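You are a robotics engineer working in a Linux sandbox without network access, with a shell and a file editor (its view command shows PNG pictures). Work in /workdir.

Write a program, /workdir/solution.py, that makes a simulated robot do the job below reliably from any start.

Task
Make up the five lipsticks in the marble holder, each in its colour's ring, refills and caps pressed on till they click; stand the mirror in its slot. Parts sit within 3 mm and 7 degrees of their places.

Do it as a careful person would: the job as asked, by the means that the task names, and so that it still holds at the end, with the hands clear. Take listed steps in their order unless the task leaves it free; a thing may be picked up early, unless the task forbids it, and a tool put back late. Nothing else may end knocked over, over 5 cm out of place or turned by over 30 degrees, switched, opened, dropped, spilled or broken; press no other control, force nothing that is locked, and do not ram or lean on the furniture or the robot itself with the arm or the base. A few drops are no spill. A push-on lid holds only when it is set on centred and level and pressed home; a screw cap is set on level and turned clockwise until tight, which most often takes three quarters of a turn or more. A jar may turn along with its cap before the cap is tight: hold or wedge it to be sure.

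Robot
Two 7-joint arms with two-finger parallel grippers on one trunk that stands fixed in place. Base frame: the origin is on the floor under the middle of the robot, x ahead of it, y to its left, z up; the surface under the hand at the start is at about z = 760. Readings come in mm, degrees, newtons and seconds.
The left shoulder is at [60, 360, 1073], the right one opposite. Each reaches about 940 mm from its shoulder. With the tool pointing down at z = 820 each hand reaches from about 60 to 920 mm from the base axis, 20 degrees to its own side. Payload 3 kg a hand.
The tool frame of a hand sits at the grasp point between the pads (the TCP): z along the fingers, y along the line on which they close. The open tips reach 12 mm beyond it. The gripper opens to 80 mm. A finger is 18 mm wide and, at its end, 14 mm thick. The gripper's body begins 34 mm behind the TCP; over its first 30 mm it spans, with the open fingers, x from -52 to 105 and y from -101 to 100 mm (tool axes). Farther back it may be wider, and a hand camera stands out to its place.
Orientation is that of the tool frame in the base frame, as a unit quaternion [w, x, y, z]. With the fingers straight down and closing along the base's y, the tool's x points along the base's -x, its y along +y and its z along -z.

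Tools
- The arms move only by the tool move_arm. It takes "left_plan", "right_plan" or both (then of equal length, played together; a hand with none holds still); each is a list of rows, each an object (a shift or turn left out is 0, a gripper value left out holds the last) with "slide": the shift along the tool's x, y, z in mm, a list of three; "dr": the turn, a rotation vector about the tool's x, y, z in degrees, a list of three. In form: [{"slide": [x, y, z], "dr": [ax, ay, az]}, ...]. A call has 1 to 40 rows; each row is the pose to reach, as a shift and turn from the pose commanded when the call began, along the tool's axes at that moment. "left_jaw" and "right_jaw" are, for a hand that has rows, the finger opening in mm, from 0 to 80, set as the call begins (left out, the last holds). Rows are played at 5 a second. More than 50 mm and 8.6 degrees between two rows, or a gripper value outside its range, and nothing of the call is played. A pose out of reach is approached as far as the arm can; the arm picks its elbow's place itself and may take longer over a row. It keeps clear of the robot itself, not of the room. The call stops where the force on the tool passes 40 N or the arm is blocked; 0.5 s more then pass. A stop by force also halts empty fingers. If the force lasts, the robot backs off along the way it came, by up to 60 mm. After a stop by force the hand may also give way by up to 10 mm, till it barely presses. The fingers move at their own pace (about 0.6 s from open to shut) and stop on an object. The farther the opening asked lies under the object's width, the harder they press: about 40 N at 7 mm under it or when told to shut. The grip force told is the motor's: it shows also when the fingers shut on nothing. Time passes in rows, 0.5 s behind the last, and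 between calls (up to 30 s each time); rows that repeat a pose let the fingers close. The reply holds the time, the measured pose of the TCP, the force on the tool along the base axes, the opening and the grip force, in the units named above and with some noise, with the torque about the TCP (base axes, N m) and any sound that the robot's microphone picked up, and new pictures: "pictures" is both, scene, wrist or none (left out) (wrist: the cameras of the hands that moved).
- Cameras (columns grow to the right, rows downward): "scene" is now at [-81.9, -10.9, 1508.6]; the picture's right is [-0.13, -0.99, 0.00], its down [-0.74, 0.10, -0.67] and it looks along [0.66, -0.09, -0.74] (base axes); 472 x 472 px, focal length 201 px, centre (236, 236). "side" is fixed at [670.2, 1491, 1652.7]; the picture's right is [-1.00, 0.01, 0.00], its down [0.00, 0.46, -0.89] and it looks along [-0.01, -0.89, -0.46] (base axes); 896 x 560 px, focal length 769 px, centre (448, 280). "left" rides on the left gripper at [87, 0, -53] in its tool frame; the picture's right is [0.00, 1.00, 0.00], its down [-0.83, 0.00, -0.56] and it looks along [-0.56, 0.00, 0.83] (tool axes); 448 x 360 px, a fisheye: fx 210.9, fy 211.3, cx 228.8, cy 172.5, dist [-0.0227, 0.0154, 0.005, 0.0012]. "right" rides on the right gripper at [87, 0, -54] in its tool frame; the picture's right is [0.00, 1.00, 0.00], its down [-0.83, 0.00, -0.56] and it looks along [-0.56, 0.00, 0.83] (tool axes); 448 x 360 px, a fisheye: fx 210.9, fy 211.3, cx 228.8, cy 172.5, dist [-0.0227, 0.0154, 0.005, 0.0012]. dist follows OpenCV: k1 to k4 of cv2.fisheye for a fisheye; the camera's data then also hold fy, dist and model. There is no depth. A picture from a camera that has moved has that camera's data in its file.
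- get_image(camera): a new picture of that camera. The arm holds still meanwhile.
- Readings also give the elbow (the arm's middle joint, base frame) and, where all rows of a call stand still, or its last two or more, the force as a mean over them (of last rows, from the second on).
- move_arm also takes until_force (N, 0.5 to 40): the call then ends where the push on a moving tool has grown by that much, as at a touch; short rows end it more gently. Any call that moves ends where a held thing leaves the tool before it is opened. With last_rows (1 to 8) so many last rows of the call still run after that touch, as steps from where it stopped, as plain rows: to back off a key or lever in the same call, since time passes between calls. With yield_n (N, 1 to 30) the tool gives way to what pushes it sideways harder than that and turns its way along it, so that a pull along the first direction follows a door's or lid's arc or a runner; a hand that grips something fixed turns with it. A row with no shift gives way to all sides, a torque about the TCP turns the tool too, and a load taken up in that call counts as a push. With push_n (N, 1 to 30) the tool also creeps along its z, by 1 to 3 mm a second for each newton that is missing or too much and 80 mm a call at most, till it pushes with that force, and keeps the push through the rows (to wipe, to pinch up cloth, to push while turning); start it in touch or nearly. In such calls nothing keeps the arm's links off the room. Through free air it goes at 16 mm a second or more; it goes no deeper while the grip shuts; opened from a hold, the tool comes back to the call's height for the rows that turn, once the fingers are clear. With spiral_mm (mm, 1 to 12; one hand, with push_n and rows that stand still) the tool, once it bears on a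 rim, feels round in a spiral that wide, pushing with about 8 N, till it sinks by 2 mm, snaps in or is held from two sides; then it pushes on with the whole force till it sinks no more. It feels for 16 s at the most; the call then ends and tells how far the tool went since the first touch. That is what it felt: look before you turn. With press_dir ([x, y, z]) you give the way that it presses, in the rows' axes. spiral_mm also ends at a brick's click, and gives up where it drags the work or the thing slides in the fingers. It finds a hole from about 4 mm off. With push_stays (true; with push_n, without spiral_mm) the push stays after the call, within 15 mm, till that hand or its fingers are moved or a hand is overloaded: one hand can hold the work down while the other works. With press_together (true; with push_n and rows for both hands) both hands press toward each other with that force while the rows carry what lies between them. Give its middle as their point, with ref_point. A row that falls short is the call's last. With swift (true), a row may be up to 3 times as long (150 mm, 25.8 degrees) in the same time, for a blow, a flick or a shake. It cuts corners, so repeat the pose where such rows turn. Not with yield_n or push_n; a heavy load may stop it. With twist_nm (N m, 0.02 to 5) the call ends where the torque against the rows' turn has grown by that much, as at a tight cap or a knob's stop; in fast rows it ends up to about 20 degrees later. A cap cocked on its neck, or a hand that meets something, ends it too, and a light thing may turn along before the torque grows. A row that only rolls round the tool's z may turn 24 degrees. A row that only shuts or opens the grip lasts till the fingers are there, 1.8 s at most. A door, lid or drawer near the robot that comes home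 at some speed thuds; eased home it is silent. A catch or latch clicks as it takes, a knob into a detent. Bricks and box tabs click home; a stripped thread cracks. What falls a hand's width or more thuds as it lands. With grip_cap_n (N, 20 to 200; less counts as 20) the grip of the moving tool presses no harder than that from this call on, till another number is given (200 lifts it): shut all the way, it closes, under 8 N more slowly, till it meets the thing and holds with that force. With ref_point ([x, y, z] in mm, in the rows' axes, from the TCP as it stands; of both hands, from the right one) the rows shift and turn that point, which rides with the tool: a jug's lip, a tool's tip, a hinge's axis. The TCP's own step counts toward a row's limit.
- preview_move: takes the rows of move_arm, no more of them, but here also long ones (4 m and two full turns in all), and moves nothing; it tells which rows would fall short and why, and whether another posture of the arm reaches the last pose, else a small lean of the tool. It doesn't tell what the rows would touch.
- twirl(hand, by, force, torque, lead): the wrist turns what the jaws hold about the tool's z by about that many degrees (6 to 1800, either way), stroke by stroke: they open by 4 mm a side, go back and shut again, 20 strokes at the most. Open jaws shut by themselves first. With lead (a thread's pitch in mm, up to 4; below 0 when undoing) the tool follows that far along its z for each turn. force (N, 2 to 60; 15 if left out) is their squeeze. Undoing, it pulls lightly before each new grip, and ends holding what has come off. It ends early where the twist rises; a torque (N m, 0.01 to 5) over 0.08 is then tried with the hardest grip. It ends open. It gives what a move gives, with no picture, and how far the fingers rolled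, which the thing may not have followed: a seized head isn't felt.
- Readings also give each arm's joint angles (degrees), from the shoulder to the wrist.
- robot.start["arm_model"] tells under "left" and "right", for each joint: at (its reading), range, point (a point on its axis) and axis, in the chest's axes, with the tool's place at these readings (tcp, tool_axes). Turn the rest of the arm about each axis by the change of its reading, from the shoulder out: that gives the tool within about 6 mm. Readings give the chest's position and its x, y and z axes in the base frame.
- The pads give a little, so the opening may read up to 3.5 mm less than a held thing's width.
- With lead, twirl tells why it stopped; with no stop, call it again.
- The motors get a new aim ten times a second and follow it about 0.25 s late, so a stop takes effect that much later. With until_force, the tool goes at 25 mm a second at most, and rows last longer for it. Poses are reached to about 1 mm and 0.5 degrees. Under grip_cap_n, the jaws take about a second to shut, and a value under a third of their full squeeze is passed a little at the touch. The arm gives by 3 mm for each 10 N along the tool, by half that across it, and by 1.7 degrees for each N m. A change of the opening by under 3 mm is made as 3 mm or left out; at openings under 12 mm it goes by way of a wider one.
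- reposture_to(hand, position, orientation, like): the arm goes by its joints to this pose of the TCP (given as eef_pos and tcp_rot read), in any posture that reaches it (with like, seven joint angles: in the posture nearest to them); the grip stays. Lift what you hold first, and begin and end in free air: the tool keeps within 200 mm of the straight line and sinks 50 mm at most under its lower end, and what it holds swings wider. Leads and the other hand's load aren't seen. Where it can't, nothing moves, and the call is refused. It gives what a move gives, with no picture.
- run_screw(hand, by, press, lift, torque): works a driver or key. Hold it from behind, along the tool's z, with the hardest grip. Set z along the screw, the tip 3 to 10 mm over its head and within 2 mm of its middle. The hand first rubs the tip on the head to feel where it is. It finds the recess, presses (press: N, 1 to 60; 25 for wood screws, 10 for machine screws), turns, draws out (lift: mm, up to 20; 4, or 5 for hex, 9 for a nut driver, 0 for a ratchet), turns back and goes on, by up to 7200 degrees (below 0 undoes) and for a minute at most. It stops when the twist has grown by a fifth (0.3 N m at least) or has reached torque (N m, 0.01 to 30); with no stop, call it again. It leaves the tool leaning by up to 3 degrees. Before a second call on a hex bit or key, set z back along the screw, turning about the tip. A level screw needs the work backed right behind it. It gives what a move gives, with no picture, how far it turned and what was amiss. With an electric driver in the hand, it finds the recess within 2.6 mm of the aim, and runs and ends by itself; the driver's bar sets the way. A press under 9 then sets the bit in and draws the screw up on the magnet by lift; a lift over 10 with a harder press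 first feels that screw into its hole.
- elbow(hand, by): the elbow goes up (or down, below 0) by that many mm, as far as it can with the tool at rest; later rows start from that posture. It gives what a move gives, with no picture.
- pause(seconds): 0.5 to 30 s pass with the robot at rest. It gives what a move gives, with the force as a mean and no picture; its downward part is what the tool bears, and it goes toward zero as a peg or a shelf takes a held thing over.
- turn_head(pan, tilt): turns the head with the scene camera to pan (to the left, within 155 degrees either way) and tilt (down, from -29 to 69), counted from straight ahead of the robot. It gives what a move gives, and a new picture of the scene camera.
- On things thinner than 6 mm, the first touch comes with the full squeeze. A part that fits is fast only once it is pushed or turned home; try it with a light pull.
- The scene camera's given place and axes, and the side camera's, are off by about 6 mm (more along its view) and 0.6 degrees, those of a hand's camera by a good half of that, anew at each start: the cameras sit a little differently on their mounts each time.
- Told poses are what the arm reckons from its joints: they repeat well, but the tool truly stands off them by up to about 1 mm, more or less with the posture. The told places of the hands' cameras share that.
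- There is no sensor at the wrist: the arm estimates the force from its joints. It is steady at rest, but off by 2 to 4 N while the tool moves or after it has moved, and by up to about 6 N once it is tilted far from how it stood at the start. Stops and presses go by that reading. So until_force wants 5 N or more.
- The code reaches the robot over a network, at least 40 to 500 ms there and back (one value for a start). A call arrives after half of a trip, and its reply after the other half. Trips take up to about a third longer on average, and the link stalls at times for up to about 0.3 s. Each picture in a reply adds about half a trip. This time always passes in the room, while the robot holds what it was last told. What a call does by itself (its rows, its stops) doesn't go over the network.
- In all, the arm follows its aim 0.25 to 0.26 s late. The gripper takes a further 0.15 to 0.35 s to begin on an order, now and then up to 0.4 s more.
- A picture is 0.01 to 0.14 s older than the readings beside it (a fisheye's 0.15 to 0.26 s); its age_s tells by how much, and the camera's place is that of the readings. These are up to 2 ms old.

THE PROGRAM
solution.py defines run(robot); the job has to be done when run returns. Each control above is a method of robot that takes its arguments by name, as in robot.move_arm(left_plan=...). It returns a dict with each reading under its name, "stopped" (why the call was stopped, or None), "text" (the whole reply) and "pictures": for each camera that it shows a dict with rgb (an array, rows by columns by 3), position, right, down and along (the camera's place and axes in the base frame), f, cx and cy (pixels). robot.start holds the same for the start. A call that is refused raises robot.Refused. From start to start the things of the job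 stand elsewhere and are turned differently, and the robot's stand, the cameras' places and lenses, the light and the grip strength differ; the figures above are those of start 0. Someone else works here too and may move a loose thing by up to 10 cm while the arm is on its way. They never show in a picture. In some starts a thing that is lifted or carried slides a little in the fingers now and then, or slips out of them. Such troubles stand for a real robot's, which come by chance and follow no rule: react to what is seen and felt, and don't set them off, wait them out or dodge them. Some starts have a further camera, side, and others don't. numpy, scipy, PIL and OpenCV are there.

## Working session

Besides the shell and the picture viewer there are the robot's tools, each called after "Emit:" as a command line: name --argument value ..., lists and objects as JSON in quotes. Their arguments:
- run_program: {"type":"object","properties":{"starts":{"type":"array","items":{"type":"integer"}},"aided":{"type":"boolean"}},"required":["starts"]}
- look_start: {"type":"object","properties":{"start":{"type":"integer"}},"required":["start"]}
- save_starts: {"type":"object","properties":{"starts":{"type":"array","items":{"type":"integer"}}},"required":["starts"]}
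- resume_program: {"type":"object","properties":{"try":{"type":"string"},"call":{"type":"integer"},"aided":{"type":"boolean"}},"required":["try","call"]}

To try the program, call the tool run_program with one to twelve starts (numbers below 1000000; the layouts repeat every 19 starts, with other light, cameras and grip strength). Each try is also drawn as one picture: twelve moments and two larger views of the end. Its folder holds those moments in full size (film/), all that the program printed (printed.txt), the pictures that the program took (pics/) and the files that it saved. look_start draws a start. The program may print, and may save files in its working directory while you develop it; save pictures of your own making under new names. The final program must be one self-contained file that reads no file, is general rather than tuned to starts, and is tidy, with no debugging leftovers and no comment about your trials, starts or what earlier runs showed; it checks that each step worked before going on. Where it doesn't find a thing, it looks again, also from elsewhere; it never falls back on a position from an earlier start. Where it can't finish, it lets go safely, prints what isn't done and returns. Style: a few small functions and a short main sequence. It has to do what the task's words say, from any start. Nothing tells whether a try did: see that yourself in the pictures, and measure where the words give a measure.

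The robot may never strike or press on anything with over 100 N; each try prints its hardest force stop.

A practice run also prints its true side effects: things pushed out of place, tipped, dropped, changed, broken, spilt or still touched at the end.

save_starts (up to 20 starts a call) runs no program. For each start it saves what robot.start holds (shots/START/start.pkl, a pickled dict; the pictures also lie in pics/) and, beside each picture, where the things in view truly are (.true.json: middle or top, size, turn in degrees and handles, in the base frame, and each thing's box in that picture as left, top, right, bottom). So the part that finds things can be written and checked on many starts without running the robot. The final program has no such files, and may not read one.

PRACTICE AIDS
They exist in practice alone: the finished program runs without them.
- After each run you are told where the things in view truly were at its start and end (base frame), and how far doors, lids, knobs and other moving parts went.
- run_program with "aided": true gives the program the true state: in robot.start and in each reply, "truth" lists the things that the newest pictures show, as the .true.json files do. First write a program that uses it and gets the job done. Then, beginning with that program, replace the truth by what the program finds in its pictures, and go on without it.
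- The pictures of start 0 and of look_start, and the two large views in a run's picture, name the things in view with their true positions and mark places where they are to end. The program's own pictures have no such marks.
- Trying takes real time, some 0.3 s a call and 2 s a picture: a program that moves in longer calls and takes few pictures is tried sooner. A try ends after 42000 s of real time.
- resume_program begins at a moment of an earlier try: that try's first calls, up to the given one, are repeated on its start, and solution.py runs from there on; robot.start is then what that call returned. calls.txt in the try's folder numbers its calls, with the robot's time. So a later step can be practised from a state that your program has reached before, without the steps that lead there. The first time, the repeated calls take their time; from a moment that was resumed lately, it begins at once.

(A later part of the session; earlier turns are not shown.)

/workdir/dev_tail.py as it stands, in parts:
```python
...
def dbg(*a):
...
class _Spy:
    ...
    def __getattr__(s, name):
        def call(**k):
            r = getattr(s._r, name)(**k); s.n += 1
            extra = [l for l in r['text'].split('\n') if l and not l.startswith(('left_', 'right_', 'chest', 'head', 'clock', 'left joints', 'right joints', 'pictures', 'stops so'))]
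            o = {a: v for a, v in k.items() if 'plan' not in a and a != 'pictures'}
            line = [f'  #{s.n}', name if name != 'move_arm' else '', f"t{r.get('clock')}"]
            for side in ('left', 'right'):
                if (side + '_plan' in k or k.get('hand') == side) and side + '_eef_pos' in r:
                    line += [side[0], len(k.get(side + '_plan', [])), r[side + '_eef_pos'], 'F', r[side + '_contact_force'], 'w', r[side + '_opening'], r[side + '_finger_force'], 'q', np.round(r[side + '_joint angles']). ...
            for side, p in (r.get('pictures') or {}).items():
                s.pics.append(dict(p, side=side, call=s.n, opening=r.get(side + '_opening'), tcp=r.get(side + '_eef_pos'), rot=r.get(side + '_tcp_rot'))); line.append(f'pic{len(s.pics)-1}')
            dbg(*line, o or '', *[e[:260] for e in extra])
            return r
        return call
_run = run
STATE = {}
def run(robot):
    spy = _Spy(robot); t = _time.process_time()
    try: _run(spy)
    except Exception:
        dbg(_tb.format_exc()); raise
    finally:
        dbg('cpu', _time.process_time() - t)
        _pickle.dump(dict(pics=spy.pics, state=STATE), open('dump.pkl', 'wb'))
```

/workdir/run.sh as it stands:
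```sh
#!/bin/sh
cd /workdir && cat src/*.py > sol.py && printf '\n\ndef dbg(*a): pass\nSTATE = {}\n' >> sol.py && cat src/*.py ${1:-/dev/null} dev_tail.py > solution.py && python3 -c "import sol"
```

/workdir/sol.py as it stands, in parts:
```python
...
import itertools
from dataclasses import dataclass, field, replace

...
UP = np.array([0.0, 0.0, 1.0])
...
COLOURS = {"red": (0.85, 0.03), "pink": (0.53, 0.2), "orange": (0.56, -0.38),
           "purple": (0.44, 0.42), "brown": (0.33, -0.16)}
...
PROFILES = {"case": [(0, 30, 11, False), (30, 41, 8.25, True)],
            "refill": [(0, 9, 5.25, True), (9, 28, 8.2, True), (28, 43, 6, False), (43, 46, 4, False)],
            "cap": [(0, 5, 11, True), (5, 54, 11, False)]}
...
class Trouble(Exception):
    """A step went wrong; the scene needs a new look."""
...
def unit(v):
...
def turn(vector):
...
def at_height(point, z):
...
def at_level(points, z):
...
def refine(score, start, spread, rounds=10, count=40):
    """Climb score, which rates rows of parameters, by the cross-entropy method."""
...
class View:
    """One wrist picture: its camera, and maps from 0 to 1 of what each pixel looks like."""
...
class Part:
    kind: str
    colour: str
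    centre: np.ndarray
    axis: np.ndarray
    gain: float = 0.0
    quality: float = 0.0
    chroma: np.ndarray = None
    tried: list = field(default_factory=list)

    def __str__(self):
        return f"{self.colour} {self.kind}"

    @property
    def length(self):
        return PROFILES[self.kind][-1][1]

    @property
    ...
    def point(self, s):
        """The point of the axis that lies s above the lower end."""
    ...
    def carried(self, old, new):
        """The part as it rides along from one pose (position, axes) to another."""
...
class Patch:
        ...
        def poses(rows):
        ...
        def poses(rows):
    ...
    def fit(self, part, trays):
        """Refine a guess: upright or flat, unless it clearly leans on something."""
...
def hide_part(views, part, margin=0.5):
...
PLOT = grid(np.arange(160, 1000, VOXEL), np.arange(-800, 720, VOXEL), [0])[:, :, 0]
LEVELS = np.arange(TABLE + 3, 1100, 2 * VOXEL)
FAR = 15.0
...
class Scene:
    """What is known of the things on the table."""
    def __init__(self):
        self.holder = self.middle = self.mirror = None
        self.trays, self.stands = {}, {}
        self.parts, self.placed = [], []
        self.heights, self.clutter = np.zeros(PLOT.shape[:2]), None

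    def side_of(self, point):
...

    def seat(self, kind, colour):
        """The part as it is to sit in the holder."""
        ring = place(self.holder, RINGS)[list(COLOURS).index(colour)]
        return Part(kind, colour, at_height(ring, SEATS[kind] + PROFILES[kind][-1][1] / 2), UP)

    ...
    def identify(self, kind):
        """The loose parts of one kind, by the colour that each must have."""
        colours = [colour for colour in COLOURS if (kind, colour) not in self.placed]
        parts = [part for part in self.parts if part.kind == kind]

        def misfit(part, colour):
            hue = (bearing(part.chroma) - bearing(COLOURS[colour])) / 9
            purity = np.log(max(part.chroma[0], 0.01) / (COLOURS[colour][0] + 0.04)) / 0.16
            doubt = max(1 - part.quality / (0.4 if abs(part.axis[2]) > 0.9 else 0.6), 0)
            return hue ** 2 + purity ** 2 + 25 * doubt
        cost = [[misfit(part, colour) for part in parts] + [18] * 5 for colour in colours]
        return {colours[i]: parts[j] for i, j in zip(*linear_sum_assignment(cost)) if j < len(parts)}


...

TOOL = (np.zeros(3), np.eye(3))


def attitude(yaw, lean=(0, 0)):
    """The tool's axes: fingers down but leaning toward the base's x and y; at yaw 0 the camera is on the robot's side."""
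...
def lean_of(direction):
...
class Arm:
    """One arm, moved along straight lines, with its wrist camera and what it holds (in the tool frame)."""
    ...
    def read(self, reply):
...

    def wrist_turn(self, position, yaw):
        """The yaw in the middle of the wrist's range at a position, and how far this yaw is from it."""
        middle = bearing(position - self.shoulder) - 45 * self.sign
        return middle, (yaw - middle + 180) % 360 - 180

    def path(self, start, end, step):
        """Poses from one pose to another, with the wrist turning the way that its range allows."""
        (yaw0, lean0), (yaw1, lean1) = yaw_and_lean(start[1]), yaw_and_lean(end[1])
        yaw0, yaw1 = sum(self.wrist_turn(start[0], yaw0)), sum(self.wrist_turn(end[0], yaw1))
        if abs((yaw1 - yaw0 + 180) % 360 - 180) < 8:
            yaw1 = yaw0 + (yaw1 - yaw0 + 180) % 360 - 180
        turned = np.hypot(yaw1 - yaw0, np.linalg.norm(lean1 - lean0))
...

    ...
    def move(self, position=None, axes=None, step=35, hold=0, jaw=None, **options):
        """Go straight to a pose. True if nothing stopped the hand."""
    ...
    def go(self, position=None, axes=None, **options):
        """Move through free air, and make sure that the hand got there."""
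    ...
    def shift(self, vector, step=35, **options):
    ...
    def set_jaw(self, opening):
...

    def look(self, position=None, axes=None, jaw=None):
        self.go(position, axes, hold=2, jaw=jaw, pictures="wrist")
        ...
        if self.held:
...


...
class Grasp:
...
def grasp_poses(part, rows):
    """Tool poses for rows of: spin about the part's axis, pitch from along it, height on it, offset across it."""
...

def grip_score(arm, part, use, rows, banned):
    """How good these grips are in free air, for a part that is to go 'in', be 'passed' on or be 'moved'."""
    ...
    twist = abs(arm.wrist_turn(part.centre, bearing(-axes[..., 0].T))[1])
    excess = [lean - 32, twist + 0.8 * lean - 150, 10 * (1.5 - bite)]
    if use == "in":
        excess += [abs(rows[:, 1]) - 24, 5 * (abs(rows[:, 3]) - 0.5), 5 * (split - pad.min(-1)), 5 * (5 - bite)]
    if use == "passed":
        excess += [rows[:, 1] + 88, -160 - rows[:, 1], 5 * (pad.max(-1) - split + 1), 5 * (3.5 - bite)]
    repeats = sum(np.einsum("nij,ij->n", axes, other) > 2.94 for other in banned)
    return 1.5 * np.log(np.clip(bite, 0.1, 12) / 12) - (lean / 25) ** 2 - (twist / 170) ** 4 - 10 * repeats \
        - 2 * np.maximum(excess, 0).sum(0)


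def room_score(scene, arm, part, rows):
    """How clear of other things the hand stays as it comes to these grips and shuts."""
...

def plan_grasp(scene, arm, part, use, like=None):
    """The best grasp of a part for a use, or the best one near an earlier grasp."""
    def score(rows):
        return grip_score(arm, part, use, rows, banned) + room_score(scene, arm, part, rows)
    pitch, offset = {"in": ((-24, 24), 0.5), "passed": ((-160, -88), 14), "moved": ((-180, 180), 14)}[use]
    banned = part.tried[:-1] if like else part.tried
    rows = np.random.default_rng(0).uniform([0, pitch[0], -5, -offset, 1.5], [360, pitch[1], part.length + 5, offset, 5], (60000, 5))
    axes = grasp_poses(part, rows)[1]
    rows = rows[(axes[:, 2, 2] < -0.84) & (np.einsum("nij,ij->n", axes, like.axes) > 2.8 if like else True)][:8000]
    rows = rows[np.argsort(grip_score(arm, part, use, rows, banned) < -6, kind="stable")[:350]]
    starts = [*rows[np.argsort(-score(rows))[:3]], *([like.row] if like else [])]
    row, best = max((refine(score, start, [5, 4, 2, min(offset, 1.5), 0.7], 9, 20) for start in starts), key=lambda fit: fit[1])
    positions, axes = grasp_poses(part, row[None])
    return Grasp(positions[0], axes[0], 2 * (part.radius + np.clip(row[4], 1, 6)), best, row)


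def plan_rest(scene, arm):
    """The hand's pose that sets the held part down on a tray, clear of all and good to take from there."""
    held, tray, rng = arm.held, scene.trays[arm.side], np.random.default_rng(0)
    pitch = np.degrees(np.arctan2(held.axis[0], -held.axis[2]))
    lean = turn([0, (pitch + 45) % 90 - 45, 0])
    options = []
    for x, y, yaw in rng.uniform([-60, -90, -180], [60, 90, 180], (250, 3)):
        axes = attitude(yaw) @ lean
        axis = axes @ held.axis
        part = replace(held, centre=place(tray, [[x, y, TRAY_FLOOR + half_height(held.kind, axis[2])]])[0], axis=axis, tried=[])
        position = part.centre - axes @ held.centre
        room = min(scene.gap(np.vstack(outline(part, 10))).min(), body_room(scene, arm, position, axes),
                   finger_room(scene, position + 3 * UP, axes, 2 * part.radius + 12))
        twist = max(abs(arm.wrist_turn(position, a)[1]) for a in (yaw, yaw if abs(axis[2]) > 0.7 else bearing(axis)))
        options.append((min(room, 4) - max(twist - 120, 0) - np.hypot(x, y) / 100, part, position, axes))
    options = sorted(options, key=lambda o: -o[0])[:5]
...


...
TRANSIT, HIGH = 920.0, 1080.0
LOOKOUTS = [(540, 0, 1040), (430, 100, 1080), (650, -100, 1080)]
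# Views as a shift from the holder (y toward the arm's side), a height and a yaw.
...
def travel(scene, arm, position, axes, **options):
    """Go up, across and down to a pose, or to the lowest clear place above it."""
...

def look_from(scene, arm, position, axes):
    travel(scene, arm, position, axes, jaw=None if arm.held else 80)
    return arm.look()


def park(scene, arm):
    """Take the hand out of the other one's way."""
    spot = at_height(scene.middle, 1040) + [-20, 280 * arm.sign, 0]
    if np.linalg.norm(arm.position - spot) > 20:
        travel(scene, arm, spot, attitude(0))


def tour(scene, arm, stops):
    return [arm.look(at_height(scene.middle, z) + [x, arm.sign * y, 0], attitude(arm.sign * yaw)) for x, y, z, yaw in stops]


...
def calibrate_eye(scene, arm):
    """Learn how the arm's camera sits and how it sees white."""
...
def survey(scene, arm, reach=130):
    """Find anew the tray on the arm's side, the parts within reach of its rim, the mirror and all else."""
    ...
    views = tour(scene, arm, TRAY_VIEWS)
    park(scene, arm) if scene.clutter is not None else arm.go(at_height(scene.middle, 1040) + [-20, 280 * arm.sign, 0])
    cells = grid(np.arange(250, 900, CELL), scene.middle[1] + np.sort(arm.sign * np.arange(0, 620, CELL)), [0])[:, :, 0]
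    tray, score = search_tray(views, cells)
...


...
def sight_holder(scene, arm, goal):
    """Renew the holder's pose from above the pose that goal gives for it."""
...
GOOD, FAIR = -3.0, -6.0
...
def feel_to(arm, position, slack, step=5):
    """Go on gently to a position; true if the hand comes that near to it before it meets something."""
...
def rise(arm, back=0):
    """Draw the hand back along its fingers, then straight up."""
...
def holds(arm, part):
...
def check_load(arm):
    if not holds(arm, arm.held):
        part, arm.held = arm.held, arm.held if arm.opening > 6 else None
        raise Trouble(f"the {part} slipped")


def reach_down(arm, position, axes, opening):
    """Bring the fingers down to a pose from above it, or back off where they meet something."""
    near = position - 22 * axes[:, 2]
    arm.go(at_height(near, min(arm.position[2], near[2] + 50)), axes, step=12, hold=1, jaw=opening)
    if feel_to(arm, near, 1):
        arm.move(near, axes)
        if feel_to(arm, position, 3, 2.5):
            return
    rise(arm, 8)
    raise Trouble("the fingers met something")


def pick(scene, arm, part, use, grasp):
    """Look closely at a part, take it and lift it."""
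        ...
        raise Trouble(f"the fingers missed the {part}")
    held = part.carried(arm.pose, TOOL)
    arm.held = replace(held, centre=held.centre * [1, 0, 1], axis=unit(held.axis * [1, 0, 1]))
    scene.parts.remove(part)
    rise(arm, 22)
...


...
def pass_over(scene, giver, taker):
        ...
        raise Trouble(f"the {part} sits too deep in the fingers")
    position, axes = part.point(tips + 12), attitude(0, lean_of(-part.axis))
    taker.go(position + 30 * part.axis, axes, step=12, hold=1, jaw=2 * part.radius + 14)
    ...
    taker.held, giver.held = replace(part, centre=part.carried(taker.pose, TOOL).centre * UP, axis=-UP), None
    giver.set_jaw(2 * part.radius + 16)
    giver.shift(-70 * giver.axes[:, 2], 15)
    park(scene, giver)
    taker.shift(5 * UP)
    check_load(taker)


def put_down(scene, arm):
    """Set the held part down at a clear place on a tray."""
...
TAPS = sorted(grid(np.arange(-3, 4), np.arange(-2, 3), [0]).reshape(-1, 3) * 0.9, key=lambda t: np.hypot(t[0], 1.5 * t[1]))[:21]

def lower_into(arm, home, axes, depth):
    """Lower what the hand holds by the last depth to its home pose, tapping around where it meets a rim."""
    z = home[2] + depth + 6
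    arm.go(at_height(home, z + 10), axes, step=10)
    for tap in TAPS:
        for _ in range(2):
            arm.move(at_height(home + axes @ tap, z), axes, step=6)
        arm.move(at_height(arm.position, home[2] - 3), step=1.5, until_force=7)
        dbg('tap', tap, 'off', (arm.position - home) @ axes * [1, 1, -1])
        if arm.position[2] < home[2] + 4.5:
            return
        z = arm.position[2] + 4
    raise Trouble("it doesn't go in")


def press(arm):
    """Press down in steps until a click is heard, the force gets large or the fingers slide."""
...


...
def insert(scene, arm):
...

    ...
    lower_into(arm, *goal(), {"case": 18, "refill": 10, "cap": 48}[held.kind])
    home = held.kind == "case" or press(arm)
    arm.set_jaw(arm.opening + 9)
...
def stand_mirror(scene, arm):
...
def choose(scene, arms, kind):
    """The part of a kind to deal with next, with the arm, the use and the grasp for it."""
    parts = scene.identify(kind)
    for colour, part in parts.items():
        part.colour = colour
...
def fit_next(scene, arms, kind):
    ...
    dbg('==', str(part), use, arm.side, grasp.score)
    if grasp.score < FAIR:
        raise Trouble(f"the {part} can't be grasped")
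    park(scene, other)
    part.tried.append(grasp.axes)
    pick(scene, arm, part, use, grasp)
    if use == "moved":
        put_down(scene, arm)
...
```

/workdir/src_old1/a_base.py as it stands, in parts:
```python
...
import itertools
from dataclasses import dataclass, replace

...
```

Emit:
run_program --starts '[6,9]'

```text
start 6: the program crashed; ended at 61 s after 23 calls; force stops 1, the hardest at 44 N; side effects: none; picture: runs/015_start6/film.png
truly, at the start (base frame, mm): lipstick holder middle [584.0, -103.0, 773.0], turned -73.0 degrees; red lipstick case middle [659.0, 330.0, 780.0], turned -137.0 degrees; pink lipstick case middle [643.0, -328.0, 785.0], turned 59.0 degrees; orange lipstick case middle [522.0, 146.0, 785.0], turned 175.0 degrees; purple lipstick case middle [638.0, -475.0, 785.0], turned -28.0 degrees; brown lipstick case middle [513.0, 211.0, 785.0], turned -19.0 degrees; two-sided mirror middle [639.0, -405.0, 807.0], turned -83.0 degrees; red lipstick refill middle [455.0, -508.0, 768.0], turned 163.0 degrees; pink lipstick refill middle [592.0, 69.0, 773.0], turned 51.0 degrees; orange lipstick refill middle [576.0, -304.0, 773.0], turned -83.0 degrees; purple lipstick refill middle [616.0, 211.0, 773.0], turned 44.0 degrees; brown lipstick refill middle [501.0, 57.0, 773.0], turned -89.0 degrees; red lipstick cap middle [666.0, 114.0, 771.0], turned -80.0 degrees; pink lipstick cap middle [520.0, -383.0, 776.0], turned -7.0 degrees; orange lipstick cap middle [563.0, 118.0, 776.0], turned 136.0 degrees; purple lipstick cap middle [571.0, -409.0, 776.0], turned -62.0 degrees
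truly, at the end (base frame, mm): lipstick holder middle [584.0, -103.0, 773.0], turned -73.0 degrees; red lipstick case middle [659.0, 330.0, 780.0], turned -137.0 degrees; pink lipstick case middle [643.0, -328.0, 785.0], turned 59.0 degrees; orange lipstick case middle [522.0, 146.0, 785.0], turned 175.0 degrees; purple lipstick case middle [638.0, -475.0, 785.0], turned -28.0 degrees; brown lipstick case middle [513.0, 211.0, 785.0], turned -19.0 degrees; two-sided mirror middle [639.0, -405.0, 807.0], turned -83.0 degrees; red lipstick refill middle [455.0, -508.0, 768.0], turned 163.0 degrees; pink lipstick refill middle [592.0, 69.0, 773.0], turned 51.0 degrees; orange lipstick refill middle [576.0, -304.0, 773.0], turned -83.0 degrees; purple lipstick refill middle [616.0, 211.0, 773.0], turned 44.0 degrees; brown lipstick refill middle [501.0, 57.0, 773.0], turned -89.0 degrees; red lipstick cap middle [666.0, 114.0, 771.0], turned -80.0 degrees; pink lipstick cap middle [520.0, -383.0, 776.0], turned -7.0 degrees; orange lipstick cap middle [563.0, 118.0, 776.0], turned 136.0 degrees; purple lipstick cap middle [571.0, -409.0, 776.0], turned -62.0 degrees
Traceback (most recent call last):
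  File "solution.py", line 1427, in run
    try: _run(spy)
         ~~~~^^^^^
  File "solution.py", line 1389, in run
    calibrate_eye(scene, arm)
    ~~~~~~~~~~~~~^^^^^^^^^^^^
  File "solution.py", line 1056, in calibrate_eye
    find_holder(scene, arm)
    ~~~~~~~~~~~^^^^^^^^^^^^
  File "solution.py", line 1044, in find_holder
    views.append(arm.look(np.array(spot, float), attitude(0)))
                 ~~~~~~~~^^^^^^^^^^^^^^^^^^^^^^^^^^^^^^^^^^^^
  File "solution.py", line 850, in look
    self.go(position, axes, hold=2, jaw=jaw, pictures="wrist")
    ~~~~~~~^^^^^^^^^^^^^^^^^^^^^^^^^^^^^^^^^^^^^^^^^^^^^^^^^^^
  File "solution.py", line 832, in go
    raise Trouble(f"the {self.side} hand was stopped: {self.reply['stopped']}")
<run_path>.Trouble: the right hand was stopped: stopped in row 2 (right hand): the force on the tool passed its limit at 44 N (the readings are from after the stop) (hand on the other arm); the commanded pose is now the measured one

During handling of the above exception, another exception occurred:

Traceback (most recent call last):
  File "solution.py", line 1432, in run
    _pickle.dump(dict(pics=spy.pics, state=STATE), open('dump.pkl', 'wb'))
    ~~~~~~~~~~~~^^^^^^^^^^^^^^^^^^^^^^^^^^^^^^^^^^^^^^^^^^^^^^^^^^^^^^^^^^
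_pickle.PicklingError: Can't pickle <class '<run_path>.Scene'>: import of module '<run_path>' failed

start 9: the program crashed; ended at 382 s after 160 calls; force stops 0; side effects: lip case brown is still touched; picture: runs/015_start9/film.png
truly, at the start (base frame, mm): lipstick holder middle [688.0, -59.0, 773.0], turned -78.0 degrees; red lipstick case middle [764.0, 102.0, 780.0], turned 42.0 degrees; pink lipstick case middle [722.0, -311.0, 785.0], turned -1.0 degrees; orange lipstick case middle [695.0, 208.0, 785.0], turned 60.0 degrees; purple lipstick case middle [660.0, -457.0, 785.0], turned -62.0 degrees; brown lipstick case middle [789.0, 322.0, 785.0], turned -33.0 degrees; two-sided mirror middle [773.0, -349.0, 807.0], turned -89.0 degrees; red lipstick refill middle [694.0, -388.0, 773.0], turned 52.0 degrees; pink lipstick refill middle [605.0, 242.0, 768.0], turned 154.0 degrees; orange lipstick refill middle [610.0, -426.0, 768.0], turned 70.0 degrees; purple lipstick refill middle [678.0, 313.0, 773.0], turned -73.0 degrees; brown lipstick refill middle [818.0, 116.0, 768.0], turned 3.0 degrees; red lipstick cap middle [613.0, 384.0, 771.0], turned 86.0 degrees; pink lipstick cap middle [674.0, -250.0, 776.0], turned -18.0 degrees; orange lipstick cap middle [696.0, 264.0, 776.0], turned 9.0 degrees; purple lipstick cap middle [669.0, -313.0, 776.0], turned -116.0 degrees
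truly, at the end (base frame, mm): lipstick holder middle [688.0, -59.0, 773.0], turned -78.0 degrees; red lipstick case middle [660.0, 25.0, 788.0], turned -11.0 degrees; pink lipstick case middle [669.0, -17.0, 788.0], turned -63.0 degrees; orange lipstick case middle [678.0, -61.0, 788.0], turned 6.0 degrees; purple lipstick case middle [687.0, -103.0, 788.0], turned 97.0 degrees; brown lipstick case middle [697.0, -131.0, 908.0], turned 162.0 degrees; two-sided mirror middle [773.0, -349.0, 807.0], turned -89.0 degrees; red lipstick refill middle [694.0, -388.0, 773.0], turned 52.0 degrees; pink lipstick refill middle [605.0, 242.0, 768.0], turned 154.0 degrees; orange lipstick refill middle [610.0, -426.0, 768.0], turned 70.0 degrees; purple lipstick refill middle [679.0, 311.0, 773.0], turned -50.0 degrees; brown lipstick refill middle [818.0, 116.0, 768.0], turned 3.0 degrees; red lipstick cap middle [613.0, 384.0, 771.0], turned 86.0 degrees; pink lipstick cap middle [674.0, -250.0, 776.0], turned -18.0 degrees; orange lipstick cap middle [696.0, 264.0, 776.0], turned 9.0 degrees; purple lipstick cap middle [669.0, -313.0, 776.0], turned -116.0 degrees
Traceback (most recent call last):
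  File "solution.py", line 1427, in run
    try: _run(spy)
         ~~~~^^^^^
  File "solution.py", line 1394, in run
    fit_next(scene, arms, kind)
    ~~~~~~~~^^^^^^^^^^^^^^^^^^^
  File "solution.py", line 1379, in fit_next
    insert(scene, arm)
    ~~~~~~^^^^^^^^^^^^
  File "solution.py", line 1301, in insert
    sight_holder(scene, arm, goal)
    ~~~~~~~~~~~~^^^^^^^^^^^^^^^^^^
  File "solution.py", line 1118, in sight_holder
    views = look_twice(scene, arm, at_height(position, TRANSIT), axes)
  File "solution.py", line 1096, in look_twice
    return [look_from(scene, arm, at_height(position, max(position[2], 900)), attitude(aside)),
            ~~~~~~~~~^^^^^^^^^^^^^^^^^^^^^^^^^^^^^^^^^^^^^^^^^^^^^^^^^^^^^^^^^^^^^^^^^^^^^^^^^
  File "solution.py", line 1024, in look_from
    travel(scene, arm, position, axes, jaw=None if arm.held else 80)
    ~~~~~~^^^^^^^^^^^^^^^^^^^^^^^^^^^^^^^^^^^^^^^^^^^^^^^^^^^^^^^^^^
  File "solution.py", line 1020, in travel
    arm.go(position, axes, **options)
    ~~~~~~^^^^^^^^^^^^^^^^^^^^^^^^^^^
  File "solution.py", line 835, in go
    raise Trouble(f"the {self.side} hand fell short")
<run_path>.Trouble: the left hand fell short

During handling of the above exception, another exception occurred:

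Traceback (most recent call last):
  File "solution.py", line 1432, in run
    _pickle.dump(dict(pics=spy.pics, state=STATE), open('dump.pkl', 'wb'))
    ~~~~~~~~~~~~^^^^^^^^^^^^^^^^^^^^^^^^^^^^^^^^^^^^^^^^^^^^^^^^^^^^^^^^^^
_pickle.PicklingError: Can't pickle <class '<run_path>.Scene'>: import of module '<run_path>' failed
```

```bash
cd /workdir && tail -n 22 runs/015_start6/log.txt | grep -v '^  File\|^    ' | cut -c1-230; echo; grep -v '^  #\|^  File\|^    [a-z~^]' runs/015_start9/log.txt | cut -c1-200 | tail -n 62; grep '^  #' runs/015_start9/log.txt | tail -n 32 | cut -c1-260
```

```text
  #23  t60.9 r 3 [542.2, -3.6, 1040.6] F [0.1, -0.1, -2.4] w 80.0 0.0 q [ 16  10  21 111  -3  58  38] pic14  stopped in row 2 (right hand): the force on the tool passed its limit at 44 N (the readings are from after the stop) (han
Traceback (most recent call last):
<run_path>.Trouble: the right hand was stopped: stopped in row 2 (right hand): the force on the tool passed its limit at 44 N (the readings are from after the stop) (hand on the other arm); the commanded pose is now the measured o

cpu 9.01

search holder [690. -60. 282.] 0.89
calibrated [686.34 -59.32 282.3 ] 0.17 [ 0.61 -1.91 -7.38 -0.1  -0.25 -0.17]
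tray [711.61 239.45   0.05] 0.68
mirror [562.54  10.3   90.6 ] 0.12
search holder [684. -58. 284.] 0.79
calibrated [687.29 -57.82 282.62] 0.23 [  1.29  -0.45 -12.61   0.24  -0.3   -0.08]
tray [ 717.63 -350.05    1.46] 0.67
mirror [ 772.79 -348.79   90.67] 0.39
  option red case in -0.7
== red case in left -0.7
sight red case [763.63 101.43 780.5 ] [0. 0. 1.] moved [ 0.25 -0.28  0.  ] q 0.63 0.68
grasp [155.11   0.    32.05  -0.45   5.91] -0.69 [763.22 101.62 792.05] -24.89 [-0.  0.]
holder [685.89 -59.18 282.13] [-1.5  -1.41 -0.52] 0.95
tap [0. 0. 0.] off [-0.61  1.06  0.1 ]
seated red case True 0.44
  option pink case in -0.93
== pink case in right -0.93
sight pink case [ 721.34 -309.65  785.5 ] [0. 0. 1.] moved [-0.14 -0.02  0.  ] q 0.42 0.42
grasp [344.65   0.1   32.05   0.35   7.  ] -0.91 [ 721.   -309.56  797.05] 164.65 [ 0.09 -0.03]
holder [687.66 -57.6  282.74] [1.77 1.58 0.61] 0.97
tap [0. 0. 0.] off [-0.45 -0.34  0.3 ]
seated pink case True 0.28
  option orange case in -0.68
== orange case in left -0.68
sight orange case [693.69 207.5  785.5 ] [0. 0. 1.] moved [-0.15 -0.21  0.  ] q 0.72 0.77
grasp [155.89   0.02  32.08  -0.09   6.23] -0.69 [693.6  207.54 797.08] -24.11 [-0.02  0.01]
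holder [686.53 -59.13 282.55] [-1.13 -1.53 -0.19] 0.89
tap [0. 0. 0.] off [ 0.01  0.73 -0.2 ]
seated orange case True 0.62
  option purple case in -2.21
== purple case in right -2.21
sight purple case [ 659.86 -456.29  785.5 ] [0. 0. 1.] moved [-0.8   0.39  0.  ] q 0.48 0.54
grasp [123.7  -22.48  34.61  -0.05   5.6 ] -2.2 [ 659.83 -456.24  799.61] -56.3 [ 12.47 -18.7 ]
holder [687.21 -57.69 282.69] [0.68 1.44 0.14] 0.95
tap [0. 0. 0.] off [0.41 0.16 0.28]
seated purple case True 0.53
  option brown case in -0.79
== brown case in left -0.79
sight brown case [788.17 321.65 785.5 ] [0. 0. 1.] moved [-0.32 -0.08  0.  ] q 0.71 0.75
grasp [191.61   0.01  32.06  -0.09   5.86] -0.74 [788.09 321.63 797.06] 11.61 [-0.01 -0.  ]
Traceback (most recent call last):
<run_path>.Trouble: the left hand fell short

cpu 29.4
  #129  t314.4 r 5 [659.4, -456.5, 800.2] F [1.7, 1.2, -0.5] w 20.7 27.1 q [ -9  33  -1 119 -52  20  94] {'right_jaw': 0.0}
  #130  t315.9 r 3 [655.1, -449.2, 820.5] F [2.6, 0.8, -2.5] w 20.7 26.7 q [ -9  29   0 121 -50  21  93] 
  #131  t317.8 r 5 [654.5, -448.9, 919.4] F [2.0, 0.4, -1.5] w 20.7 26.6 q [-12  17   5 124 -39  30  81] 
  #132  t321.0 r 11 [686.9, -104.2, 919.0] F [1.4, -0.2, -1.5] w 20.7 27.1 q [ -7  37  34  96 -25  54  14] 
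  #133  t322.5 r 3 [686.6, -104.0, 918.9] F [1.2, -0.1, -0.9] w 20.7 26.8 q [ -7  37  34  96 -25  54  15] pic43 
  #134  t325.7 r 11 [686.6, -104.8, 920.2] F [2.9, -0.7, 0.4] w 20.7 27.3 q [-31  51  59  98 -24  51 -71] 
  #135  t327.1 r 3 [686.6, -104.6, 920.2] F [2.3, -1.1, 0.5] w 20.7 27.1 q [-31  51  59  98 -24  51 -71] pic44 
  #136  t330.0 r 9 [687.4, -102.7, 837.2] F [2.7, -0.1, -1.3] w 20.7 27.3 q [-26  57  52  98 -28  44 -72] 
  #137  t331.3 r 2 [687.4, -103.0, 827.4] F [2.7, 0.1, 0.1] w 20.7 26.8 q [-26  58  52  97 -28  44 -72] 
  #138  t332.3 r 1 [687.5, -103.1, 827.2] F [3.0, 0.2, 0.6] w 20.7 26.8 q [-26  58  52  98 -29  43 -72] 
  #139  t337.1 r 19 [687.1, -103.4, 803.3] F [2.3, -1.2, 1.9] w 20.7 26.4 q [-25  60  50  97 -29  42 -73] {'until_force': 7} stopped in row 19 (right hand): the force on the tool changed by as much as was asked; the commanded pose now lies on the row's line, a
  #140  t339.4 r 5 [687.1, -103.4, 803.3] F [2.1, -1.2, 1.8] w 29.6 0.0 q [-25  60  50  97 -29  42 -73] {'right_jaw': 29.7}
  #141  t341.4 r 6 [686.2, -103.6, 920.5] F [3.2, 0.3, 0.6] w 29.6 0.0 q [-30  50  58  99 -23  50 -72] 
  #142  t343.4 r 3 [686.1, -103.5, 920.2] F [3.1, 0.3, 0.6] w 79.6 0.0 q [-30  50  58  99 -23  50 -72] pic45 {'right_jaw': 80.0}
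  #143  t347.9 r 14 [663.8, -337.7, 1039.7] F [2.5, 0.8, 1.4] w 79.6 0.0 q [-35  14  40 108 -10  61   9] 
  #144  t350.6 l 9 [788.7, 320.7, 919.7] F [0.7, -0.6, 0.2] w 80.0 0.1 q [-25  49  40  78 -32  64 -52] 
  #145  t351.8 l 1 [788.7, 322.7, 900.3] F [0.5, -0.1, 1.1] w 80.0 0.1 q [-25  50  39  79 -33  62 -51] {'left_jaw': 80.0}
  #146  t353.2 l 3 [788.4, 322.6, 900.5] F [0.7, -0.9, 1.1] w 80.0 0.1 q [-25  50  39  79 -33  62 -51] pic46 
  #147  t354.5 l 1 [788.3, 323.2, 919.4] F [0.6, -0.7, 0.1] w 80.0 0.0 q [-25  49  40  79 -32  64 -51] 
  #148  t357.4 l 10 [788.5, 321.3, 920.2] F [0.5, 1.5, 0.5] w 80.0 0.2 q [-16  45  26  79 -21  61  23] 
  #149  t358.6 l 2 [788.1, 321.1, 883.0] F [2.0, 1.8, 0.3] w 80.0 0.0 q [-16  48  25  80 -22  58  24] {'left_jaw': 80.0}
  #150  t360.0 l 3 [787.7, 321.3, 882.4] F [2.0, 1.7, -0.4] w 80.0 0.1 q [-16  48  25  80 -22  58  24] pic47 
  #151 preview_move tNone  every row is in reach
  #152  t362.9 l 3 [788.1, 322.1, 869.1] F [1.0, 0.5, -0.3] w 33.9 0.1 q [-15  48  24  80 -22  56  26] {'left_jaw': 33.71961126318568}
  #153  t366.0 l 11 [787.9, 321.3, 819.0] F [-0.8, 0.9, -0.3] w 33.9 0.0 q [-15  53  24  80 -24  52  27] {'until_force': 7}
  #154  t367.1 l 1 [788.4, 322.1, 819.0] F [-0.4, 0.3, 0.4] w 33.9 0.2 q [-15  53  24  80 -24  52  27] 
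  #155  t369.7 l 9 [788.2, 320.9, 797.3] F [-0.2, 0.5, 0.3] w 33.9 0.1 q [-14  56  23  79 -25  50  27] {'until_force': 7}
  #156  t371.9 l 5 [788.2, 321.1, 797.4] F [-0.2, 0.5, 0.5] w 21.1 27.0 q [-14  56  23  79 -25  50  27] {'left_jaw': 0.0}
  #157  t373.5 l 3 [788.4, 321.3, 818.7] F [0.5, 1.4, 0.0] w 21.1 27.6 q [-15  53  24  80 -24  52  27] 
  #158  t375.5 l 6 [788.3, 321.4, 920.6] F [-0.4, 1.0, -1.9] w 21.1 27.3 q [-16  44  26  80 -20  61  25] 
  #159  t381.0 l 22 [698.2, -130.0, 920.1] F [-0.3, 1.4, -1.1] w 21.1 27.1 q [  28   76   42   23  -41   86 -108]  left hand out of reach, approached as far as the arm can: row 22 (row 22: the arm is stretched; short by 16.0 mm and 6.0 degrees)
  #160  t382.1 l 1 [696.7, -131.9, 920.1] F [0.6, 0.6, 0.6] w 21.1 27.6 q [  27   74   42   27  -40   85 -108]  left hand out of reach, approached as far as the arm can: row 1 (row 1: the arm is stretched; short by 14.0 mm and 5.0 degrees)
```

```bash
cd /workdir && export OMP_NUM_THREADS=1 OPENBLAS_NUM_THREADS=1 && python3 - <<'E'
def sub(f,a,b):
    s=open(f).read(); assert a in s,(f,a); open(f,'w').write(s.replace(a,b,1))
def between(f,a,b,new):
    s=open(f).read(); i=s.index(a); j=s.index(b,i) if b else len(s); open(f,'w').write(s[:i]+new+s[j:])
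A,D,S,F,G,H,J=['src/'+n+'.py' for n in 'a_base d_things e_scene f_arm g_plan h_survey i_job'.split()]
sub(A,'dataclass, field, replace','dataclass, replace')
sub(D,'''    tried: list = field(default_factory=list)
''','')
sub(S,'''        self.parts, self.placed = [], []
''','''        self.parts, self.placed, self.tried = [], [], []
''')
sub(S,'''self.heights, self.clutter = np.zeros(PLOT.shape[:2]), None''','''self.heights, self.clutter = np.zeros(PLOT.shape[:2]), np.full((len(LEVELS), *PLOT.shape[:2]), FAR)''')
sub(S,'''        colours = [colour for colour in COLOURS if (kind, colour) not in self.placed]
''','''        colours = [colour for colour in COLOURS if (kind, colour) not in self.placed]
''')
sub(F,'''TOOL = (np.zeros(3), np.eye(3))
''','''TOOL = (np.zeros(3), np.eye(3))
REACH = 760.0
''')
sub(F,'''    def path(self''','''    def overreach(self, positions, axes):
        """How far the wrist would be beyond easy reach in these poses."""
        return np.linalg.norm(positions - 210 * axes[..., 2] - self.shoulder, axis=-1) - REACH

    def within_reach(self, position, axes):
        return position - max(self.overreach(position, axes), 0) * unit(at_level(position - self.shoulder, 0))

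    def lift_elbow(self):
        if abs(self.reply[f"{self.side}_joint angles"][2]) > 25:
            self.read(self.robot.elbow(hand=self.side, by=200))

    def path(self''')
sub(G,'''def grip_score(arm, part, use, rows, banned):''','''def reaching_pitch(scene, arm, part):
    """The slant in the fingers that a part needs for this arm to reach its place with the hand leaning."""
    return np.clip(0.35 * arm.overreach(scene.seat(part.kind, part.colour).centre + 60 * UP, attitude(0)), 0, 20)


def grip_score(scene, arm, part, use, rows):''')
sub(G,'''10 * (1.5 - bite)]''','''10 * (1.5 - bite), arm.overreach(positions, axes) / 10]''')
sub(G,'''5 * (split - pad.min(-1)), 5 * (5 - bite)]''','''5 * (split - pad.min(-1)), 5 * (5 - bite),
                   reaching_pitch(scene, arm, part) - abs(rows[:, 1])]''')
sub(G,'''    repeats = sum(np.einsum("nij,ij->n", axes, other) > 2.94 for other in banned)
''','''    repeats = sum(np.einsum("nij,ij->n", axes, other) > 2.94 for spot, other in scene.tried
                  if np.linalg.norm(spot - part.centre) < 12)
''')
sub(G,'- 10 * repeats','- 2.5 * repeats')
between(G,'def plan_grasp','def plan_rest','''def plan_grasp(scene, arm, part, use, like=None):
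    """The best grasp of a part for a use, or the best one near an earlier grasp."""
    def score(rows):
        return grip_score(scene, arm, part, use, rows) + room_score(scene, arm, part, rows)
    pitch, offset = {"in": ((-24, 24), 0.5), "passed": ((-160, -88), 14), "moved": ((-180, 180), 14)}[use]
    rows = np.random.default_rng(0).uniform([0, pitch[0], -5, -offset, 1.5], [360, pitch[1], part.length + 5, offset, 5], (60000, 5))
    axes = grasp_poses(part, rows)[1]
    alike = np.einsum("nij,ij->n", axes, like.axes) > 2.8 if like else True
    rows = rows[np.argsort(~((axes[:, 2, 2] < -0.84) & alike), kind="stable")[:400 if like else 6000]]
    rows = rows[np.argsort(grip_score(scene, arm, part, use, rows) < -6, kind="stable")[:350]]
    starts = [*rows[np.argsort(-score(rows))[:3]], *([like.row] if like else [])]
    row, best = max((refine(score, start, [5, 4, 2, min(offset, 1.5), 0.7], 9, 20) for start in starts), key=lambda fit: fit[1])
    positions, axes = grasp_poses(part, row[None])
    return Grasp(positions[0], axes[0], 2 * (part.radius + np.clip(row[4], 1, 6)), best, row)


def plan_seating(scene, arm):
    """The hand's pose that holds its part in its place in the holder."""
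    held, yaws = arm.held, np.arange(-180, 180, 5.0)
    axes = np.array([attitude(yaw) for yaw in yaws]) @ turn([0, np.degrees(np.arctan2(held.axis[0], -held.axis[2])), 0])
    positions = scene.seat(held.kind, held.colour).centre - axes @ held.centre
    askew = abs((yaws - scene.holder[2] + 90) % 180 - 90)
    twist = abs(arm.wrist_turn(positions[0], yaws)[1])
    cost = askew / 20 + np.maximum(askew - 45, 0) + twist / 100 + np.maximum(twist - 130, 0) \\
        + np.maximum(arm.overreach(positions + 60 * UP, axes), 0) / 5
    return positions[cost.argmin()], axes[cost.argmin()]


''')
sub(G,', axis=axis, tried=[])',', axis=axis)')
sub(G,'''options.append((min(room, 4) - max(twist - 120, 0)''','''options.append((min(room, 4) - max(twist - 120, arm.overreach(position, axes), 0)''')
between(H,'def look_from','def tour','''def look_from(scene, arm, position, axes):
    travel(scene, arm, arm.within_reach(position, axes), axes, jaw=None if arm.held else 80, hold=2, pictures="wrist")
    return arm.view()


def park(scene, arm):
    """Take the hand out of the other one's way."""
    spot = np.array([min(scene.middle[0], 600) - 20, arm.sign * max(arm.sign * scene.middle[1] + 330, 300), HIGH])
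    if np.linalg.norm(arm.position - spot) > 20:
        travel(scene, arm, spot, attitude(-90 * arm.sign))
        arm.lift_elbow()


''')
sub(H,'''    return [arm.look(at_height(scene.middle, z) + [x, arm.sign * y, 0], attitude(arm.sign * yaw)) for x, y, z, yaw in stops]''',
'''    poses = [(at_height(scene.middle, z) + [x, arm.sign * y, 0], attitude(arm.sign * yaw)) for x, y, z, yaw in stops]
    return [arm.look(arm.within_reach(position, axes), axes) for position, axes in poses]''')
sub(H,'''        views.append(arm.look(np.array(spot, float), attitude(0)))''','''        views.append(arm.look(np.multiply(spot, [1, arm.sign, 1.0]), attitude(0)))''')
sub(H,'(650, -100, 1080)]','(650, 60, 1080)]')
sub(H,'''    park(scene, arm) if scene.clutter is not None else arm.go(at_height(scene.middle, 1040) + [-20, 280 * arm.sign, 0])
''','''    arm.go(at_height(arm.position, 1040))
    park(scene, arm)
''')
between(F,'    def look(self',None,'''    def view(self):
        view = View(self.reply["pictures"][self.side], self.eye, self.opening)
        if self.held:
            hide_part([view], self.load, 3)
        return view

    def look(self, position=None, axes=None, jaw=None):
        self.go(position, axes, hold=2, jaw=jaw, pictures="wrist")
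        return self.view()
''')
sub(J,'''    if feel_to(arm, near, 1):
        arm.move(near, axes)
        if feel_to(arm, position, 3, 2.5):
            return
    rise(arm, 8)
    raise Trouble("the fingers met something")''','''    if not (feel_to(arm, near, 1) and feel_to(arm, position, 3, 2.5)):
        rise(arm, 8)
        raise Trouble("the fingers met something")''')
between(J,'    position, axes = part.point(tips + 12)','    giver.set_jaw','''    pitch = reaching_pitch(scene, taker, part)
    position = part.point(tips + 12 + 9 * np.sin(np.radians(pitch)))
    axes = attitude(0, lean_of(-part.axis)) @ turn([0, pitch, 0])
    taker.go(position + 45 * part.axis, axes, step=12, hold=1, jaw=2 * part.radius + 9)
    taker.move(position + 30 * part.axis, axes, step=8)
    arrived = feel_to(taker, position, 2, 4)
    if arrived:
        taker.set_jaw(0)
    if not (arrived and holds(taker, part)):
        taker.set_jaw(2 * part.radius + 9)
        taker.shift(70 * part.axis, 10)
        raise Trouble(f"the {taker.side} hand didn't get the {part}")
    taker.held, giver.held = taker.centred(part), None
''')
sub(J,'''    held = part.carried(arm.pose, TOOL)
    arm.held = replace(held, centre=held.centre * [1, 0, 1], axis=unit(held.axis * [1, 0, 1]))
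''','''    arm.held = arm.centred(part)
''')
sub(F,'''    def wrist_turn(''','''    def centred(self, part):
        """A part in the tool frame, once the fingers have shut on it."""
        held = part.carried(self.pose, TOOL)
        return replace(held, centre=held.centre * [1, 0, 1], axis=unit(held.axis * [1, 0, 1]))

    def wrist_turn(''')
sub(J,'''    taker.shift(5 * UP)
    check_load(taker)
''','')
between(J,'def lower_into','def press(','''def lower_into(arm, home, axes, depth):
    """Lower what the hand holds by the last depth to its home pose, tapping around where it meets a rim."""
    for z in (20, 13, 6):
        arm.go(home + (depth + z) * UP, axes, step=10)
    for tap, following in zip(TAPS, TAPS[1:]):
        arm.move(at_height(arm.position, home[2] - 3), step=1.5, until_force=7)
        dbg('tap', tap, 'off', (arm.position - home) @ axes * [1, 1, -1])
        if arm.position[2] < home[2] + 4.5:
            return
        arm.shift(6 * UP, 3)
        arm.shift(at_level(axes @ (following - tap), 0))
    rise(arm)
    raise Trouble("it doesn't go in")


''')
between(J,'    held = arm.held\n\n    def goal','    home = held.kind','''    held = arm.held
    arm.lift_elbow()
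    sight_holder(scene, arm, lambda: plan_seating(scene, arm))
    check_load(arm)
    arm.clicked, seat = False, scene.seat(held.kind, held.colour)
    lower_into(arm, *plan_seating(scene, arm), {"case": 18, "refill": 10, "cap": 48}[held.kind])
''')
sub(J,'''    parts = scene.identify(kind)
''','''    parts = {colour: part for colour, part in scene.identify(kind).items() if colour in scene.due(kind)}
''')
sub(S,'''    def seat(self, kind, colour):''','''    def due(self, kind):
        """The colours whose lipsticks need a part of this kind next."""
        return [colour for colour in COLOURS if sum(name[1] == colour for name in self.placed) == list(PROFILES).index(kind)]

    def seat(self, kind, colour):''')
sub(J,'''    if grasp.score < FAIR:
        raise Trouble(f"the {part} can't be grasped")
    park(scene, other)
    part.tried.append(grasp.axes)
    pick(scene, arm, part, use, grasp)
''','''    snapshot(scene, arms)
    if grasp.score < FAIR:
        return 'stuck'
    park(scene, other)
    try:
        pick(scene, arm, part, use, grasp)
    finally:
        scene.tried.append((part.centre, grasp.axes))
''')
between(J,'def run(robot)',None,'''def recover(scene, arms):
    """Empty both hands and look at everything anew."""
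    for arm in sorted(arms.values(), key=lambda arm: arm.held is not None):
        rise(arm)
        if arm.held and arm.opening > 6:
            put_down(scene, arm)
        arm.held = None
        park(scene, arm)
    for arm in arms.values():
        survey(scene, arm, 200)


def run(robot):
    scene, arms = Scene(), {side: Arm(robot, side) for side in ("left", "right")}
    for arm in arms.values():
        arm.go(at_height(arm.position, HIGH))
        arm.go(np.array([480, 330 * arm.sign, HIGH]), attitude(0))
    for arm in arms.values():
        calibrate_eye(scene, arm)
        survey(scene, arm)
    troubles = 0
    for kind in PROFILES:
        while scene.due(kind) and troubles < 5:
            try:
                if fit_next(scene, arms, kind):
                    break
            except Trouble as trouble:
                dbg('TROUBLE', trouble)
                troubles += 1
                recover(scene, arms)
    arm = arms[scene.side_of(scene.mirror)]
    park(scene, arms["left"])
    stand_mirror(scene, arm)
    park(scene, arm)
    print(len(scene.placed), 'placed', troubles, 'troubles')
''')
T='dev_tail.py'
sub(T,'''_run = run
''','''def snapshot(scene, arms):
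    d = {k: v for k, v in vars(scene).items() if k != 'clutter'}
    d['parts'] = [dict(vars(p)) for p in scene.parts]; d['heights'] = scene.heights.astype(np.float16)
    d['placed'] = list(scene.placed); d['tried'] = list(scene.tried); d['trays'] = dict(scene.trays)
    STATE.setdefault('scenes', []).append(d); dbg('snapshot', len(STATE['scenes']) - 1)
    for a in arms.values(): STATE[a.side] = (a.eye.mount, a.eye.white)
_run = run
''')
sub(T,'''        dbg(_tb.format_exc()); raise''','''        dbg(_tb.format_exc()); print('CRASH', _tb.format_exc().splitlines()[-1])''')
sub(T,'''*[e[:260] for e in extra])''','''*[e.replace('the force on the tool changed by as much as was asked; the commanded pose now lies on the row', 'touch')[:160] for e in extra])''')
E
./run.sh && cat > lg.sh <<'E'
#!/bin/sh
# short log of a try: lg.sh 016_start6
grep -v '^  #\|^  File\|^    \|^  option\|^snapshot\|^search\|^calibrated\|^tray' runs/$1/log.txt | cut -c1-${2:-170}
E
chmod +x lg.sh; du -sh runs; df -h . | tail -1
```

```text
933M	runs
/dev/vda        252G  2.8G   79G   4% /
```

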